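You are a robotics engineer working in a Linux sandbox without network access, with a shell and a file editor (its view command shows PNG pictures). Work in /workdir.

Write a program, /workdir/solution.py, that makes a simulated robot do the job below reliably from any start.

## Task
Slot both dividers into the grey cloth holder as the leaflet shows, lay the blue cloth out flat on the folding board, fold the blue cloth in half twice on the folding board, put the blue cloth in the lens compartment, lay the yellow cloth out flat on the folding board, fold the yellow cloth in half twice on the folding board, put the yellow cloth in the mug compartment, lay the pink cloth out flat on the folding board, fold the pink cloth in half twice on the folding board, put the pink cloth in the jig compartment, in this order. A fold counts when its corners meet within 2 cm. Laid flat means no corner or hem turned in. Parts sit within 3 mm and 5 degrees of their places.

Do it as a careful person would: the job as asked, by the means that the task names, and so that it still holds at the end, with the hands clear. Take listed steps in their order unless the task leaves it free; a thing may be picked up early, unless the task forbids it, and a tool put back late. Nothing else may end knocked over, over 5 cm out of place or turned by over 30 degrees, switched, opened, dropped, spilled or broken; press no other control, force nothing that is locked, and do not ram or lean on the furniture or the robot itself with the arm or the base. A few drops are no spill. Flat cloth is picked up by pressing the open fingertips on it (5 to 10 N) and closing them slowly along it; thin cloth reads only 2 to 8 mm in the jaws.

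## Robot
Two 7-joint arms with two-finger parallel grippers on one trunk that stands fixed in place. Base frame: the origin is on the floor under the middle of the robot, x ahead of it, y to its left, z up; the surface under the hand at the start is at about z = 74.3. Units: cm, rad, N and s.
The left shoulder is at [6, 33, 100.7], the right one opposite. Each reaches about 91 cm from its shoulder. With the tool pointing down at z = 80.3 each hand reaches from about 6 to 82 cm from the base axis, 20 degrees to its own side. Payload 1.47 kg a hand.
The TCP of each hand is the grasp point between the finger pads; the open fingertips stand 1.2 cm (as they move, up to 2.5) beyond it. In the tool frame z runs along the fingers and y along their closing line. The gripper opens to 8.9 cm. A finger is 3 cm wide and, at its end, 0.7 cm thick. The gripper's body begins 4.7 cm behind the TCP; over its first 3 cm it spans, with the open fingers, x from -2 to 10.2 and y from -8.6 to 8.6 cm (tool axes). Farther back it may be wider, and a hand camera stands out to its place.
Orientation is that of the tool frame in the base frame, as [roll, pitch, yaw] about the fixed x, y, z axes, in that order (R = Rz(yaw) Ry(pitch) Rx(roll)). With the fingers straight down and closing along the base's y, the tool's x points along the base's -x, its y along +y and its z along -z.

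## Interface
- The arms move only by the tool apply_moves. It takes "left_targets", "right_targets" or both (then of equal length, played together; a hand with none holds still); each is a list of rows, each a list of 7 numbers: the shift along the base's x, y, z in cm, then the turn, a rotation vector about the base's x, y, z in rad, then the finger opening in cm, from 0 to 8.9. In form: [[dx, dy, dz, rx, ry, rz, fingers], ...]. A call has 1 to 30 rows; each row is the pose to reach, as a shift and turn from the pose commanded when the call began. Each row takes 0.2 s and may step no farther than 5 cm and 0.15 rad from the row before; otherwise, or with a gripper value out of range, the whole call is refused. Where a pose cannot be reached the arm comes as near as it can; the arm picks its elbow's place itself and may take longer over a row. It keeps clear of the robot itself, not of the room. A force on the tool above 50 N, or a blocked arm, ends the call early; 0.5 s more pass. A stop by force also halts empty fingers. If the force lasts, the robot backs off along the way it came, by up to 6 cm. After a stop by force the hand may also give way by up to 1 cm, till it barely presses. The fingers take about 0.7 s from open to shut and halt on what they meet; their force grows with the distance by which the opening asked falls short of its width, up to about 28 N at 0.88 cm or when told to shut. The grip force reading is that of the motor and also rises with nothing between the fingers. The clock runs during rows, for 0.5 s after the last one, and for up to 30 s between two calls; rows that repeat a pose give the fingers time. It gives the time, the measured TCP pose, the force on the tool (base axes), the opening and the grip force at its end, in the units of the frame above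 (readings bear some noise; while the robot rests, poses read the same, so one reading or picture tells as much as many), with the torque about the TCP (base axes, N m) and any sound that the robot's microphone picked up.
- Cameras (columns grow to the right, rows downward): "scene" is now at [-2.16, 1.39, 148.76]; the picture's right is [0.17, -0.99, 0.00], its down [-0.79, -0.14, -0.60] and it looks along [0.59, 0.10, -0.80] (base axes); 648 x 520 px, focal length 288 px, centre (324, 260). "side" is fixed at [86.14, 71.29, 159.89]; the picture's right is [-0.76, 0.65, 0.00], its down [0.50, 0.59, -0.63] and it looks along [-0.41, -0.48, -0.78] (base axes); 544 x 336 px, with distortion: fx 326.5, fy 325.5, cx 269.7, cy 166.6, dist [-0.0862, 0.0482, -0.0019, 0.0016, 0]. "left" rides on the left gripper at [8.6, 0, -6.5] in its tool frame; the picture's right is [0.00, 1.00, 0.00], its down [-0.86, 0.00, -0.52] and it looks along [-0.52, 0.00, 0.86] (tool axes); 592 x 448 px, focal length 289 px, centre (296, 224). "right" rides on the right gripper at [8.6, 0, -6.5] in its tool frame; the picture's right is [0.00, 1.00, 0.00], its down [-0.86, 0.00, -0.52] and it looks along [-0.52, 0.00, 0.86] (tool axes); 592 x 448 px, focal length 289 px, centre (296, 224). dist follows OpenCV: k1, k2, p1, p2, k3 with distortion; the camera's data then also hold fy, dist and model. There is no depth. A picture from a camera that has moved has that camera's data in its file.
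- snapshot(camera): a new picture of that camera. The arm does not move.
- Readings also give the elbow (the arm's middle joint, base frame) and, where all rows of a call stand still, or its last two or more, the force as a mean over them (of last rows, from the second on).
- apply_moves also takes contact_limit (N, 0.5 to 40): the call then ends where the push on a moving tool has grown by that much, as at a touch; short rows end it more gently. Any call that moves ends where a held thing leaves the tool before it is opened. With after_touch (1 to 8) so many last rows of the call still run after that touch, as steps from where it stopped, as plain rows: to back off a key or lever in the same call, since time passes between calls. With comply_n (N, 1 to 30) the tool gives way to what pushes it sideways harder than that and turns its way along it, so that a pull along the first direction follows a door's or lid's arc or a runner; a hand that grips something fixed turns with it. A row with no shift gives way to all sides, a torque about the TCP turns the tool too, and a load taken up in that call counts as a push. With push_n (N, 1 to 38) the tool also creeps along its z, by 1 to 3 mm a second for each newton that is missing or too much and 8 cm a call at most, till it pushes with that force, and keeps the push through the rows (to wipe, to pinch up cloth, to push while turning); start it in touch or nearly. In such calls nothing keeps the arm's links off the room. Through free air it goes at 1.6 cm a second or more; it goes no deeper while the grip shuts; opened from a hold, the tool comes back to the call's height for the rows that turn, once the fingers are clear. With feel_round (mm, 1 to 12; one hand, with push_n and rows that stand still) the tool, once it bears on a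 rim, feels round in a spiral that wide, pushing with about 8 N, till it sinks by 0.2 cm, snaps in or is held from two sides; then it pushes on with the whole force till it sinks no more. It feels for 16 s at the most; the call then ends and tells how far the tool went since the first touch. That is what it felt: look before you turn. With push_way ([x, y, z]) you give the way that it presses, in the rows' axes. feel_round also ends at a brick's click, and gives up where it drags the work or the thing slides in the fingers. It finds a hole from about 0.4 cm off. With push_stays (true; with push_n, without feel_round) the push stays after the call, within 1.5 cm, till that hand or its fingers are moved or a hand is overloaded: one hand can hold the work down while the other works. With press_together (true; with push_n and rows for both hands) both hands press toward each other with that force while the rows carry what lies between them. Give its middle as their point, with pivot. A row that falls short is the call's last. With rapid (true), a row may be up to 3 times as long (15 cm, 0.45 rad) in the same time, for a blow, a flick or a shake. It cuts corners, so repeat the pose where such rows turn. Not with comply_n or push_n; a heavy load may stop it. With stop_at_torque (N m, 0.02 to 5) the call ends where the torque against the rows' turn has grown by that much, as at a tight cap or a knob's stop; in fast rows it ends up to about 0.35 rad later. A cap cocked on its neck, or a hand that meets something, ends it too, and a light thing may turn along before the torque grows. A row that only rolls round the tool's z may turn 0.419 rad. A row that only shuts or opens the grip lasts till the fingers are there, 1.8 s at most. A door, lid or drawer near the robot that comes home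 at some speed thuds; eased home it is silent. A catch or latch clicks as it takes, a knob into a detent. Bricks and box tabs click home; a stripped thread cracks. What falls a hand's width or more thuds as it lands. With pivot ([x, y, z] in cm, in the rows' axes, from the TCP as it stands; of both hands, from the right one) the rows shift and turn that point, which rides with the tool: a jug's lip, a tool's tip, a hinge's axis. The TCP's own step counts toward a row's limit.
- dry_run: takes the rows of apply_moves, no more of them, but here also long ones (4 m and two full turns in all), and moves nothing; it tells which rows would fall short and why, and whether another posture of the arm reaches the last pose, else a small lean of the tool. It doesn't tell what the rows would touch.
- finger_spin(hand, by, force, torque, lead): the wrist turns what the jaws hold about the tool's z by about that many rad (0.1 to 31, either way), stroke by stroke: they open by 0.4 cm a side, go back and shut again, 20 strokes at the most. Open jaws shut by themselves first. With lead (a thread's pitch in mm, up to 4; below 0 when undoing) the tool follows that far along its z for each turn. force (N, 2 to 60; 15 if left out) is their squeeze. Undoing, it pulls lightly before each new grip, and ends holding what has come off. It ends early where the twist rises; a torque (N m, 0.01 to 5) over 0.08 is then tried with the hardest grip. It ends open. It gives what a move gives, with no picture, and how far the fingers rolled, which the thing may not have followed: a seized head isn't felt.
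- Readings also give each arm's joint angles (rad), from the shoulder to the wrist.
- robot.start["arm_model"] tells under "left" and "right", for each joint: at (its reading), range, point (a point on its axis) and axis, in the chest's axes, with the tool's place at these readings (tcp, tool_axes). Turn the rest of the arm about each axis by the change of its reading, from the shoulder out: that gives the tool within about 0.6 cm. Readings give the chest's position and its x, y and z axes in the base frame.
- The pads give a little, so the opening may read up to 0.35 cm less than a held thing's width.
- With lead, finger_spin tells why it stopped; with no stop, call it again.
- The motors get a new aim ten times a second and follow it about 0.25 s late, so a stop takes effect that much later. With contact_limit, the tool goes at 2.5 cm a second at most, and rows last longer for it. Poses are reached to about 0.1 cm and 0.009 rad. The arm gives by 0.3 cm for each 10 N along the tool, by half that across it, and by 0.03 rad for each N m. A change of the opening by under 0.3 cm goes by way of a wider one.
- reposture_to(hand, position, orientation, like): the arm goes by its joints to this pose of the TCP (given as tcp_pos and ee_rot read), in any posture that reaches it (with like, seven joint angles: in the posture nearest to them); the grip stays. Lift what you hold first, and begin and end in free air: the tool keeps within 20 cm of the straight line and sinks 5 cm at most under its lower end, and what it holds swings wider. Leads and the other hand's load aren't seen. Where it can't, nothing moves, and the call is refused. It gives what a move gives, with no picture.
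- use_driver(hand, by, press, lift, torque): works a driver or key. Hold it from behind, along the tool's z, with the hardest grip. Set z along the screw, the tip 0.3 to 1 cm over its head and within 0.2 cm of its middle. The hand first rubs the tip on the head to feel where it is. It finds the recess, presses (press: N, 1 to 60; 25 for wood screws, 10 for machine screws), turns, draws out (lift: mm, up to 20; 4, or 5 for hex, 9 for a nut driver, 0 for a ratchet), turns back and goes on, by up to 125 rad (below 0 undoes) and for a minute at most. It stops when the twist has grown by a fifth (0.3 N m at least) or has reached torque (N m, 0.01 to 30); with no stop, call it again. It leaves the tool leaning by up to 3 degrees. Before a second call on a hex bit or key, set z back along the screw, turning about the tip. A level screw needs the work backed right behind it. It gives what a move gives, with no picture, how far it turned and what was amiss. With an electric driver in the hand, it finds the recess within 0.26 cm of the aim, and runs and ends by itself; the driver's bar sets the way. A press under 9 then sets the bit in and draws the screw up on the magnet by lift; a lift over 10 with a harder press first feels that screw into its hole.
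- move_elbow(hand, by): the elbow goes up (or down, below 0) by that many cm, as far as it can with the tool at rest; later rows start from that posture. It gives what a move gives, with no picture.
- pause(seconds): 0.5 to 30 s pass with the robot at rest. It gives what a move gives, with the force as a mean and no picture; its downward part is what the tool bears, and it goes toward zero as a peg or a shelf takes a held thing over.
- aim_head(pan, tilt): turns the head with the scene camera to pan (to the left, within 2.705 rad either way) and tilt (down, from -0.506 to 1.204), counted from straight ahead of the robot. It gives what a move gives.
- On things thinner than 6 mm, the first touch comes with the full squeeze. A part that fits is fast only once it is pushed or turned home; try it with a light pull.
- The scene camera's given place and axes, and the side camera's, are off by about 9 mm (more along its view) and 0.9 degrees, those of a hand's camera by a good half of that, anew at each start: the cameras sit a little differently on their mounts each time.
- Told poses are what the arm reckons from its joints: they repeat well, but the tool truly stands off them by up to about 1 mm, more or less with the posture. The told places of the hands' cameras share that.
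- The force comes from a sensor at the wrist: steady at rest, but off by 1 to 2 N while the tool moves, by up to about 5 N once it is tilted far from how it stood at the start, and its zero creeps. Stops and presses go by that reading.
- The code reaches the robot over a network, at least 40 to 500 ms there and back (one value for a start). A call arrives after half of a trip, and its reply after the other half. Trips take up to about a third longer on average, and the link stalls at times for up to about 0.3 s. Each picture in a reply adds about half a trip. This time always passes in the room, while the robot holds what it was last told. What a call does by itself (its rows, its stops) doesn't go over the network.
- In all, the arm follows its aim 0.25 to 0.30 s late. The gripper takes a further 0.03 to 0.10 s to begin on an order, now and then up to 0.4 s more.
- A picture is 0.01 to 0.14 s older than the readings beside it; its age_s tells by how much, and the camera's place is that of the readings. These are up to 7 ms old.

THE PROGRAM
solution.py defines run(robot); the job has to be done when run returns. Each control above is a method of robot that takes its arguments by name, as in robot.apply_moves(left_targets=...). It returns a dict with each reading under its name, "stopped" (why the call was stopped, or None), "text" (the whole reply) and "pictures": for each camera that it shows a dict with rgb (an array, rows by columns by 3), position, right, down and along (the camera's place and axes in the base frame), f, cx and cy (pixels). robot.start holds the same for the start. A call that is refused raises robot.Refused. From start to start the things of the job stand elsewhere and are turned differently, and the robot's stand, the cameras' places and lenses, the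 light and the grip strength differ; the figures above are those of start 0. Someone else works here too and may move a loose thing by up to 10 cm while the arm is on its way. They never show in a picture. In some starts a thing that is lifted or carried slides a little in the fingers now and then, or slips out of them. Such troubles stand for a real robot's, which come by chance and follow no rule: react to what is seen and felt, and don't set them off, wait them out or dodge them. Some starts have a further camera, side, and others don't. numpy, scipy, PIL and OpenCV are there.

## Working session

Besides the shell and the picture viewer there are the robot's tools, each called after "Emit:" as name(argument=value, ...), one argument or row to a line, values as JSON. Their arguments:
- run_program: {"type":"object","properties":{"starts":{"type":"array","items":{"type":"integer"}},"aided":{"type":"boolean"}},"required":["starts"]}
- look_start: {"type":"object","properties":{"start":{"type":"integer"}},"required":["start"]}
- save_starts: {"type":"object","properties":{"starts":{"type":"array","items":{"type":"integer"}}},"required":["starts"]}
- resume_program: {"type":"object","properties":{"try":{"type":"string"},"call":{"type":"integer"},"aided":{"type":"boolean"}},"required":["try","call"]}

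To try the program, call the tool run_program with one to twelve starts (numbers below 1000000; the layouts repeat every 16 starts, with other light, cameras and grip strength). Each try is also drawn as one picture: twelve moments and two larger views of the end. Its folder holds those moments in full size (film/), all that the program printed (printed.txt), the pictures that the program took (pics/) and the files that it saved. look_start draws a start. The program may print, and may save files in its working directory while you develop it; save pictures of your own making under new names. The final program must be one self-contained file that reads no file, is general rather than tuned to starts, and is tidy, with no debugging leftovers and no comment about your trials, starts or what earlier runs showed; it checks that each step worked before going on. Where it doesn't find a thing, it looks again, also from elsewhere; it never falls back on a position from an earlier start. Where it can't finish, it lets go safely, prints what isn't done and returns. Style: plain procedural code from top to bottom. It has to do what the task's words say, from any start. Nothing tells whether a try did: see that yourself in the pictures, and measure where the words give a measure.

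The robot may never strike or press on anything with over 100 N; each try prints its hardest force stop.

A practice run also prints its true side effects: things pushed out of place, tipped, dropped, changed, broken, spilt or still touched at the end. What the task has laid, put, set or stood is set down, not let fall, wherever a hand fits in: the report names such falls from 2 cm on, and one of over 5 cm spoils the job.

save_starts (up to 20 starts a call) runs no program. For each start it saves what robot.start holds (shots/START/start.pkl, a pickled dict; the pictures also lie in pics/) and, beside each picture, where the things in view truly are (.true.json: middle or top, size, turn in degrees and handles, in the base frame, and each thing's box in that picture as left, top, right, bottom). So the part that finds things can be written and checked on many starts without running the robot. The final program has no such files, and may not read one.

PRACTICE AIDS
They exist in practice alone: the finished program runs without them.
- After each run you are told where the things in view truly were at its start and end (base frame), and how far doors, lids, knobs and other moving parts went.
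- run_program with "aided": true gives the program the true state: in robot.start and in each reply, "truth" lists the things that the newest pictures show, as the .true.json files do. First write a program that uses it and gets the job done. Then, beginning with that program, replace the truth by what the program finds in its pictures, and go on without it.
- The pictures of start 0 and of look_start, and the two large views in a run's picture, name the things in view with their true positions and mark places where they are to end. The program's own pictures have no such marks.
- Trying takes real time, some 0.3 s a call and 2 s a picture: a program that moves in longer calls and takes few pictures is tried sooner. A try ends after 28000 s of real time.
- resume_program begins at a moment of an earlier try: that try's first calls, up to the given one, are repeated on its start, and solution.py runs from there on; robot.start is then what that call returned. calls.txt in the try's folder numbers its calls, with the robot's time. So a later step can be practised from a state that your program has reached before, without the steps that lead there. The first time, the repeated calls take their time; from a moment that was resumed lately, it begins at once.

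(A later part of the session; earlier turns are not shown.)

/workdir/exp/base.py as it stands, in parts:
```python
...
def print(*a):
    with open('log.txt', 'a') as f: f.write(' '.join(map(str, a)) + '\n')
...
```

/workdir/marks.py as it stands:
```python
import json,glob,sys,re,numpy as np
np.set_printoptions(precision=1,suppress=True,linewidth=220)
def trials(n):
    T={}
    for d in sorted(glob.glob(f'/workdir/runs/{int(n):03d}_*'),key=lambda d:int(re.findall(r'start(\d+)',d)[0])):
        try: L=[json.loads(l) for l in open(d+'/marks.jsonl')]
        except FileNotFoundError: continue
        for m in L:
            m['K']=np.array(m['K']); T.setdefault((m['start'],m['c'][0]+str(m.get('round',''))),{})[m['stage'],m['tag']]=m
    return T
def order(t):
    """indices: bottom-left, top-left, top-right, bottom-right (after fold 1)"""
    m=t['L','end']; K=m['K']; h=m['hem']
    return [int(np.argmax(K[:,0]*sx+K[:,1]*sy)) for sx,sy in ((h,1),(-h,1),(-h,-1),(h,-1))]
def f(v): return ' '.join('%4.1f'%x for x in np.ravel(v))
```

View /workdir/view/b.png

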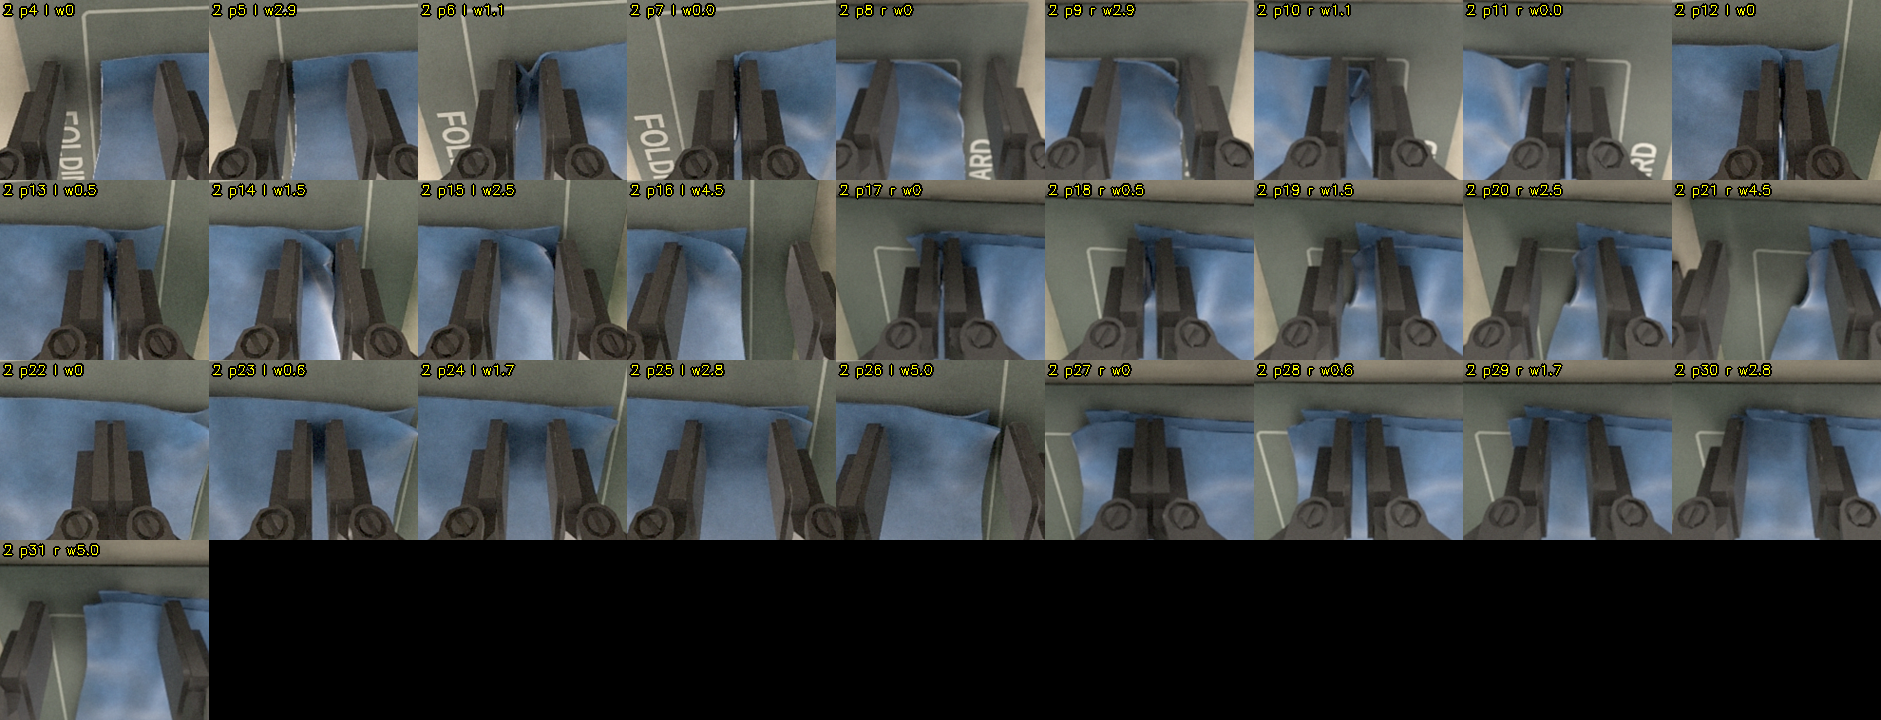

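```bash
cd /workdir; python3 - <<'E'
from marks import *
A=[];B=[];C=[];D=[]
for n in (17,18):
  for k,t in trials(n).items():
    if ('L','laid') in t and ('L','end') in t and t['L','end']['V'].get('inset0',1.5)==1.5 and t['L','end']['t']-t['L','laid']['t']<75:
        m=t['L','laid']
        for h in('left','right'):
            H=np.array(m['hands'][h][:2]); i=np.linalg.norm(m['K'][:,:2]-H,axis=1).argmin(); s=np.sign(H[0])
            A.append([m['K'][i,0]*s-10.5,t['L','end']['K'][i,0]*s-10.5,(m['K'][i,1]-H[1])*np.sign(H[1])])
    if n==17 and ('F1','opened') in t:
        o=order(t); h=t['L','end']['hem']
        for hand,ti,bi in (('left',1,0),('right',2,3)):
            H=t['F1','held']['hands'][hand]; P=t['F1','pinched']
            db=(t['F1','end']['K'][o[bi],0]-t['F1','held']['K'][o[bi],0])*h
            B.append([t['F1','end']['V']['pin'],(P['hands'][hand][0]-t['L','end']['K'][o[ti],0])*h,P['K'][o[ti],2],P['hands'][hand][3]*10,(t['F1','opened']['K'][o[ti],0]-H[0])*h,(t['F1','end']['K'][o[ti],0]-H[0])*h-db,(t['F1','end']['K'][o[ti],1]-H[1])*np.sign(H[1]),ti])
    if ('F2','held') in t:
        K=t['F1','end']['K']; i=K[:,1].argmax(); C.append((t['F2','held']['K']-K)[i,:2])
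A=np.array(A);print(np.sort(A[:,0]));print(np.sort(A[:,1]));print(np.sort(A[:,2]))
B=np.array(B)
for ti in (1,2):
  b=B[(B[:,0]==1)&(B[:,7]==ti)]; b=b[b[:,1].argsort()]
  print('hand',ti)
  for j,nm in enumerate('bite zpinch open10 opened end lat'.split()): print('%-7s'%nm,f(b[:,j+1]))
C=np.array(C); print(np.sort(C[:,0])); print(np.sort(C[:,1]))
E
```

```text
[0.3 0.4 0.5 0.7 0.8 0.8 0.8 0.8 0.8 0.9 0.9 0.9 1.  1.  1.  1.  1.1 1.1 1.2 1.2 1.2 1.3 1.3 1.4 1.4 1.5 1.5 1.5 1.5 1.6 1.6 1.6 1.6 1.6 1.6 1.6 1.6 1.6 1.6 1.7 1.7 1.7 1.7 1.7 1.7 1.7 1.7 1.7 1.8 1.8 1.8 1.8 1.8 1.8
 1.8 1.8 1.9 1.9 1.9 1.9 1.9 1.9 1.9 2.  2.  2.  2.1 2.2 2.3 2.3 2.3 2.3 2.6 2.6 2.7 6.6]
[-0.   0.3  0.4  0.8  0.9  0.9  0.9  0.9  1.   1.1  1.1  1.1  1.2  1.3  1.4  1.4  1.4  1.4  1.5  1.6  1.6  1.6  1.6  1.7  1.9  1.9  1.9  1.9  2.   2.   2.   2.   2.   2.1  2.1  2.1  2.1  2.1  2.1  2.1  2.1  2.1  2.2
  2.2  2.2  2.2  2.2  2.2  2.2  2.2  2.2  2.2  2.2  2.3  2.3  2.3  2.3  2.3  2.3  2.3  2.3  2.3  2.3  2.3  2.3  2.4  2.4  2.5  2.6  2.7  2.7  2.9  2.9  2.9  3.3  3.4]
[-1.1 -0.6  0.1  0.1  0.1  0.2  0.3  0.3  0.4  0.4  0.5  0.5  0.6  0.6  0.6  0.7  0.7  0.7  0.8  0.8  0.8  0.9  0.9  1.   1.   1.   1.   1.   1.   1.   1.   1.1  1.2  1.2  1.2  1.2  1.2  1.2  1.2  1.2  1.2  1.2  1.2
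  1.2  1.3  1.3  1.3  1.4  1.4  1.4  1.4  1.5  1.5  1.5  1.6  1.6  1.6  1.6  1.6  1.6  1.6  1.7  1.7  1.8  1.9  1.9  1.9  2.   2.   2.1  2.1  2.2  2.2  2.4  2.8  5.3]
hand 1
bite     1.1  1.7  2.4  2.4  2.4  2.4  2.4  2.5  2.5  2.5  2.5  2.6  2.6  2.6  2.7  2.7  2.7  2.7  2.8  2.9
zpinch   2.4  1.4  2.1  1.1  0.1  0.1  0.1  1.9  0.4  0.4  0.1  0.6  0.1  1.2  0.1  0.1  0.1  0.1  0.2  0.1
open10   4.0  4.5  2.5  1.5  2.3  2.4  2.3  1.5  2.0  2.4  2.4  2.0  2.4  2.4  2.5  2.4  2.4  3.6  2.4  2.5
opened   3.2  1.6  2.2 -0.5  1.7  1.3  1.3  1.2 -0.6  1.2  0.7 -1.3  1.5  2.8  1.1  1.3  0.6  0.7  1.1  0.9
end      2.6  1.8  2.7  3.7  2.4  2.4  2.1  4.8  3.0  2.5  1.9  3.4  2.4  3.8  3.0  2.1  2.0  2.3  1.9  2.1
lat      1.2  1.0  0.6  1.1  1.0  0.7  0.7 -0.3  1.4  0.7  1.3  1.9  1.5  1.0  0.7  1.2  1.9  1.6  1.5  1.3
hand 2
bite     0.4  1.4  1.7  2.1  2.2  2.2  2.2  2.3  2.3  2.3  2.3  2.4  2.4  2.4  2.4  2.5  2.6  2.6  2.7  2.8
zpinch   0.1  0.9  1.0  1.3  1.2  0.8  0.1  0.5  1.7  0.1  0.6  1.4  0.2  2.6  0.0  1.1  0.8  1.3  2.1  0.1
open10   3.3  6.1  2.8  5.2  2.0  2.0  4.0  6.5  2.0  1.2  5.3  1.5  5.5  2.4  1.5  2.0  8.8  2.4  2.4  2.5
opened  -0.0  1.5  1.8  1.3  1.4  1.4  0.8  1.2  1.9 -2.2  0.1  1.9  2.4  3.1  3.4 -1.4  0.6  1.7  2.5  1.4
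end      1.8  1.8  2.0  1.5  1.5  1.4  3.9  2.3  1.9  3.9  4.2  2.0  4.2  2.6  3.9  6.3  2.1  2.0  1.9  2.5
lat     -0.8  2.1  1.8  2.1  2.1  1.4  2.0  1.3  1.8  1.2  0.5  1.3  0.7  1.5  1.2  1.0  1.6 -0.2  1.8  1.3
[-0.8 -0.4 -0.3 -0.3 -0.2 -0.2 -0.1 -0.1 -0.1 -0.1 -0.1 -0.1 -0.1 -0.1 -0.1 -0.1 -0.1  0.   0.   0.   0.   0.   0.   0.   0.   0.   0.   0.   0.   0.   0.   0.1  0.1  0.1  0.1  0.1  0.1  0.1  0.1  0.1  0.1  0.1  0.1
  0.2  0.2  0.2  0.2  0.2  0.2  0.2  0.3  0.3  0.3  0.3  0.4  0.4  0.4  0.4  0.6  0.7]
[-3.  -1.6 -0.5 -0.2 -0.2 -0.1 -0.1 -0.1  0.   0.   0.   0.   0.   0.   0.   0.   0.   0.   0.   0.1  0.1  0.1  0.1  0.1  0.1  0.1  0.2  0.2  0.2  0.3  0.3  0.3  0.3  0.3  0.3  0.3  0.3  0.4  0.4  0.5  0.6  0.6  0.6
  0.6  0.7  0.7  0.8  0.8  0.9  0.9  0.9  1.   1.   1.   1.1  1.2  1.2  1.3  1.8  2.1]
```

```bash
cd /workdir && ls && wc -l src/*.py && cat mk.sh
```

```text
__pycache__
at.sh
colstat.py
ed.py
exp
f1.py
flat.py
last.sh
lg.py
marks.py
mk.sh
mont.py
off.py
pics
pics.py
res.py
runs
seq.py
shape.py
shots
solution.py
src
src_017
stages.py
start0
t1.py
t2.py
t_cal.py
t_cal2.py
view
zoom.py
  103 src/00_head.py
  125 src/10_motion.py
   89 src/20_camera.py
  204 src/30_survey.py
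  203 src/40_dividers.py
  118 src/45_outline.py
  458 src/50_cloth.py
 1300 total
#!/bin/bash
cd /workdir; cat $(ls src/*.py | grep -v 99_) exp/dbg.py "$@" > solution.py; python3 -m py_compile solution.py; date
```

```bash
cd /workdir && cat src/00_head.py src/10_motion.py src/20_camera.py
```

```text
"""Slot two dividers into the cloth holder, then lay out, fold and stow three cloths.

A hand pose is the vector (x, y, z, yaw, lean x, lean y, opening): the place of the shut
fingertips, the direction in which the hand camera stands out, the angle by which the
fingers point away from straight down, and the finger opening. Units are cm, rad and N.
"""
import contextlib
import itertools

import cv2
import numpy as np
from scipy.ndimage import gaussian_filter1d, maximum_filter1d
from scipy.optimize import least_squares
from scipy.spatial.transform import Rotation

# The robot.
HANDS = ("left", "right")
SIDE = {"left": 1, "right": -1}
OTHER = {"left": "right", "right": "left"}
TIP = 2.45              # shut fingertips beyond the TCP
WIDE = 8.9              # full finger opening
FINGER = 3.0            # width of a finger
HAND_LENGTH = 27.15     # fingertips to wrist, along the tool
WRIST_OFFSET = 7.6      # tool axis to wrist
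ARM_LENGTH = 64.9       # shoulder to wrist, stretched
CAMERA_AT = np.array([8.6, 0.0, -6.5 - TIP])    # from the fingertips, in tool axes

# The things.
WORK_LEVEL = 74.3       # rough height of the work surface, till it has been touched
BOARD = 32.0
BOARD_THICK = 0.3
CLOTH = 26.0
GRID = 13.23            # spacing of the white lines on the folding board
HOLDER = 34.2
HOLDER_FLOOR = 0.1      # above the top of the board
DIVIDER_LENGTH = 33.8
DIVIDER_THICK = 0.4
DIVIDER_HEIGHT = 4.5
DIP = 0.11              # tilt at which a divider's first end goes into its slot
SLOTS = {"green": np.pi / 2, "orange": 0.0}     # in the leaflet's order, as yaw in the holder
SEARCH_PLACES = [(0, 0, 0), (0, 32, 0), (20, 32, 0), (0, 55, 0), (0, -37, 0), (20, 0, 0)]       # round the board
LABELS = {"blue": (-8.6, 8.6, 0), "yellow": (-8.6, -8.6, 0), "pink": (8.6, 8.6, 0)}
HUES = {"blue": (214, 22), "yellow": (46, 15), "pink": (350, 22), "green": (137, 28), "orange": (21, 10)}
TINTS = {"blue": (-1, 0, 1), "yellow": (0.4, 0.6, -1.2), "pink": (1, -1.5, 0.5)}      # weights of red, green, blue


class Unfinished(Exception):
    """A step of the job could not be completed."""


# ---------------------------------------------------------------- geometry

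def unit(v):
    return np.asarray(v, float) / max(np.linalg.norm(v), 1e-9)


def heading(angle):
    return np.array([np.cos(angle), np.sin(angle)])


def bearing(v):
    return np.arctan2(v[1], v[0])


def wrapped(angle, near=0.0, period=2 * np.pi):
    return near + (angle - near + period / 2) % period - period / 2


def from_frame(frame, points):
    """Base coordinates of points given in a level frame (x, y, z, yaw)."""
    return Rotation.from_euler("z", frame[3]).apply(np.array(points, float)) + frame[:3]


def into_frame(frame, points):
    return Rotation.from_euler("z", -frame[3]).apply(np.array(points, float) - frame[:3])


def pose(xy, z, yaw, lean=(0.0, 0.0), opening=0.0):
    return np.array([xy[0], xy[1], z, yaw, lean[0], lean[1], opening], float)


def changed(q, xy=None, z=None, yaw=None, lean=None, opening=None, by=None):
    q = np.array(q, float)
    for where, value in ((slice(0, 2), xy), (2, z), (3, yaw), (slice(4, 6), lean), (6, opening)):
        if value is not None:
            q[where] = value
    if by is not None:
        q[:len(by)] += by
    return q


def tool_axes(q):
    turn = Rotation.from_rotvec([q[5], -q[4], 0]) * Rotation.from_euler("z", q[3])
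    return turn.as_matrix() * [1, -1, -1]


def pose_of(tip, axes, near_yaw, opening):
    down = axes[:, 2]
    lean = unit(down[:2]) * np.arctan2(np.hypot(*down[:2]), -down[2])
    out = Rotation.from_rotvec([-lean[1], lean[0], 0]).apply(axes[:, 0].copy())
    return pose(tip, tip[2], wrapped(bearing(out), near_yaw), lean, opening)


# ---------------------------------------------------------------- moving

def connect(robot):
    """The record of all that is known of the robot and the things."""
    start = robot.start
    job = {"robot": robot, "pose": {}, "aim": {}, "shoulder": {}, "mount": {}}
    job["opening"] = {h: min(start[h + "_opening"], WIDE) for h in HANDS}
    for hand in HANDS:
        joint = np.array(start["arm_model"][hand]["point"][0])
        job["shoulder"][hand] = start["chest position"] + joint @ np.array(start["chest axes"])
    take_readings(job, start)
    return job


def take_readings(job, reply):
    job["reply"] = reply
    for hand in HANDS:
        axes = Rotation.from_euler("xyz", reply[hand + "_ee_rot"]).as_matrix()
        tip = reply[hand + "_tcp_pos"] + TIP * axes[:, 2]
        near = azimuth(job, hand, tip) + SIDE[hand] * reply[hand + "_joint angles"][6]
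        job["pose"][hand] = pose_of(tip, axes, near, job["opening"][hand])
    return reply


def azimuth(job, hand, point):
    """Direction from the shoulder to a point: the yaw at which the wrist is in mid range."""
    return bearing(np.asarray(point)[:2] - job["shoulder"][hand][:2])


def stretch(job, hand, q):
    """Distance from the shoulder to the wrist at a pose."""
    down = tool_axes(q)[:, 2]
    span = q[:3] - HAND_LENGTH * down - job["shoulder"][hand]
    along = span @ down
    return np.hypot(along, np.linalg.norm(span - along * down) - WRIST_OFFSET)


def within_reach(job, hand, q):
    """The pose, leaning no more than the arm needs to get there."""
    q = np.array(q, float)
    for _ in range(25):
        if stretch(job, hand, q) < ARM_LENGTH - 2.5:
            break
        q[4:6] += 0.03 * heading(azimuth(job, hand, q))
    return q


def fell_short(reply):
    return bool(reply["stopped"]) or "out of reach" in reply["text"]


def send(job, rows, **options):
    for hand in rows:
        job["opening"][hand] = rows[hand][-1][6]
        job["aim"].pop(hand, None)
    targets = {h + "_targets": np.array(rows[h], float).tolist() for h in rows}
    return take_readings(job, job["robot"].apply_moves(**targets, **options))


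def row_between(start, end):
    first, last = tool_axes(start), tool_axes(end)
    shift = end[:3] - start[:3] - TIP * (last - first)[:, 2]
    return [*shift, *Rotation.from_matrix(last @ first.T).as_rotvec(), np.clip(end[6], 0, WIDE)]


def commanded(job, hand):
    """The pose that the hand was last told to take, as far as that is known."""
    return job["aim"].get(hand, job["pose"][hand])


def move(job, ways, step=4.3, turn=0.13, hold=0, **options):
    """Take each hand through its poses, in time with the other. True if it got to the end."""
    ways = {h: np.vstack([commanded(job, h), way]) for h, way in ways.items()}
    legs = np.diff(np.array(list(ways.values())), axis=1)
    counts = np.maximum(np.linalg.norm(legs[..., :3], axis=2) / step,
                        np.linalg.norm(legs[..., 3:6], axis=2) / turn).max(axis=0)
    times = [i + k / n for i, n in enumerate(counts.astype(int) + 1) for k in range(1, n + 1)]
    times += times[-1:] * hold
    for part in np.array_split(times, (len(times) + 29) // 30):
        poses = {h: np.transpose([np.interp(part, range(len(way)), c) for c in way.T]) for h, way in ways.items()}
        rows = {h: [row_between(commanded(job, h), q) for q in poses[h]] for h in ways}
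        if fell_short(send(job, rows, **options)):
            return False
        for hand in ways:
            lag = job["pose"][hand] - poses[hand][-1]
            if np.abs(lag[:3]).max() < 0.25 and np.abs(lag[3:6]).max() < 0.025:
                job["aim"][hand] = poses[hand][-1] + 0.4 * lag
    return True


def set_fingers(job, hands, opening, rows=1, **options):
    """Open or shut the fingers evenly over some rows, with the arms at rest."""
    steps = {h: np.linspace(job["opening"][h], opening, rows + 1)[1:] for h in hands}
    return send(job, {h: [[0] * 6 + [w] for w in steps[h]] for h in hands}, **options)


def force_on(job, hand):
    return np.array(job["reply"][hand + "_wrist_force"])


def touch_down(job, hand, lowest, force=3.0, step=0.25):
    """Lower the hand till it meets something. The fingertips' height then, or None."""
    if move(job, {hand: changed(commanded(job, hand), z=lowest)}, step=step, contact_limit=force):
        return None
    return job["pose"][hand][2]


def rise(job, hands, z, **options):
    move(job, {h: changed(commanded(job, h), z=max(z, job["pose"][h][2])) for h in hands}, **options)


def untwist(job, hand):
    """Bring an arm that has wound itself up back to its plain posture, with the hand where it is."""
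    joints = job["reply"][hand + "_joint angles"]
    if abs(joints[2]) > 1.2 or abs(joints[4]) > 1.2:
        q = job["pose"][hand]
        ahead = azimuth(job, hand, q)
        like = [ahead, 0, 0, joints[3], 0, abs(joints[5]), SIDE[hand] * (q[3] - ahead)]
        with contextlib.suppress(job["robot"].Refused):
            take_readings(job, job["robot"].reposture_to(
                hand=hand, position=job["reply"][hand + "_tcp_pos"], orientation=job["reply"][hand + "_ee_rot"],
                like=[float(angle) for angle in like]))
            job["aim"].pop(hand, None)


# ---------------------------------------------------------------- seeing

def photo(job, camera):
    return dict(job["robot"].snapshot(camera=camera)["pictures"][camera], camera=camera)


def mounted(picture, mounts):
    """The picture with its camera's place and axes corrected for how it sits on its mount."""
    mount = mounts.get(picture["camera"], np.zeros(6))
    axes = np.column_stack([picture["right"], picture["down"], picture["along"]])
    return dict(picture, eye=picture["position"] + axes @ mount[:3],
                axes=axes @ Rotation.from_rotvec(mount[3:6]).as_matrix())


def look(job, camera):
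    return mounted(photo(job, camera), job["mount"])


def project(view, points):
    local = (np.asarray(points, float) - view["eye"]) @ view["axes"]
    return local[..., :2] / np.maximum(local[..., 2:], 1e-3) * view["f"] + [view["cx"], view["cy"]] - 0.5


def rays(view, pixels):
    flat = (np.asarray(pixels, float) + 0.5 - [view["cx"], view["cy"]]) / view["f"]
    return np.concatenate([flat, np.ones_like(flat[..., :1])], axis=-1) @ view["axes"].T


def on_level(view, pixels, z):
    way = rays(view, pixels)
    return view["eye"] + way * (z - view["eye"][2]) / way[..., 2:]


def in_picture(view, pixels, margin=2):
    size = np.array(view["rgb"].shape[1::-1])
    return np.all((pixels >= margin) & (pixels <= size - 1 - margin), axis=-1)


def level_grid(low, high, z, per_cm):
    """Points of a level rectangle, with x along the columns and y along the rows."""
    xs, ys = np.meshgrid(*(np.arange(a, b, 1 / per_cm) for a, b in zip(low, high)))
    return np.dstack([xs, ys, np.full_like(xs, z)])


def resample(view, image, points):
    """What an image of this view shows at a grid of points, and which of them it shows."""
    pixels = np.clip(project(view, points), -9, 9999).astype(np.float32)
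    return cv2.remap(image, pixels[..., 0], pixels[..., 1], cv2.INTER_LINEAR), in_picture(view, pixels)


def viewing_pose(job, hand, target, height, yaw, slant):
    """A pose whose camera looks down on the target past the open fingers, as steeply as it can."""
    target = np.asarray(target, float)[:3]
    outward = heading(azimuth(job, hand, target))
    for more in np.arange(0, 0.8, 0.04):
        q = pose((0, 0), 0, yaw, 0.33 * heading(yaw) + slant + more * outward, WIDE)
        axes = tool_axes(q)
        q[:3] = target - axes @ (height * np.array([-np.sin(0.33), 0, np.cos(0.33)]) + CAMERA_AT)
        if stretch(job, hand, q) < ARM_LENGTH - 3:
            break
    return q


def look_at(job, hand, target, height=34.0, yaw=None, slant=(0.0, 0.0)):
    ahead = azimuth(job, hand, target)
    yaw = ahead if yaw is None else wrapped(yaw, ahead)
    move(job, {hand: viewing_pose(job, hand, target, height, yaw, slant)}, hold=2)
    return look(job, hand)


def colourfulness(view, colour):
    """Per pixel, the saturation if the hue is that of the named colour, and else zero."""
    hue, spread = HUES[colour]
    hsv = cv2.cvtColor(cv2.GaussianBlur(view["rgb"].astype(np.float32), (0, 0), 0.7), cv2.COLOR_RGB2HSV)
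    near = np.abs(wrapped(hsv[..., 0], hue, 360) - hue) < spread
    return hsv[..., 1] * near * (hsv[..., 2] > 20)


def patches(mask, least):
    """Outlines of a mask's patches of at least so many pixels, the largest first."""
    found = cv2.findContours(mask.astype(np.uint8), cv2.RETR_EXTERNAL, cv2.CHAIN_APPROX_NONE)[0]
    return sorted((c[:, 0] for c in found if cv2.contourArea(c) >= least), key=cv2.contourArea, reverse=True)


def middle_of(outline):
    moments = cv2.moments(np.asarray(outline, np.float32))
    return np.array([moments["m10"], moments["m01"]]) / moments["m00"]
```

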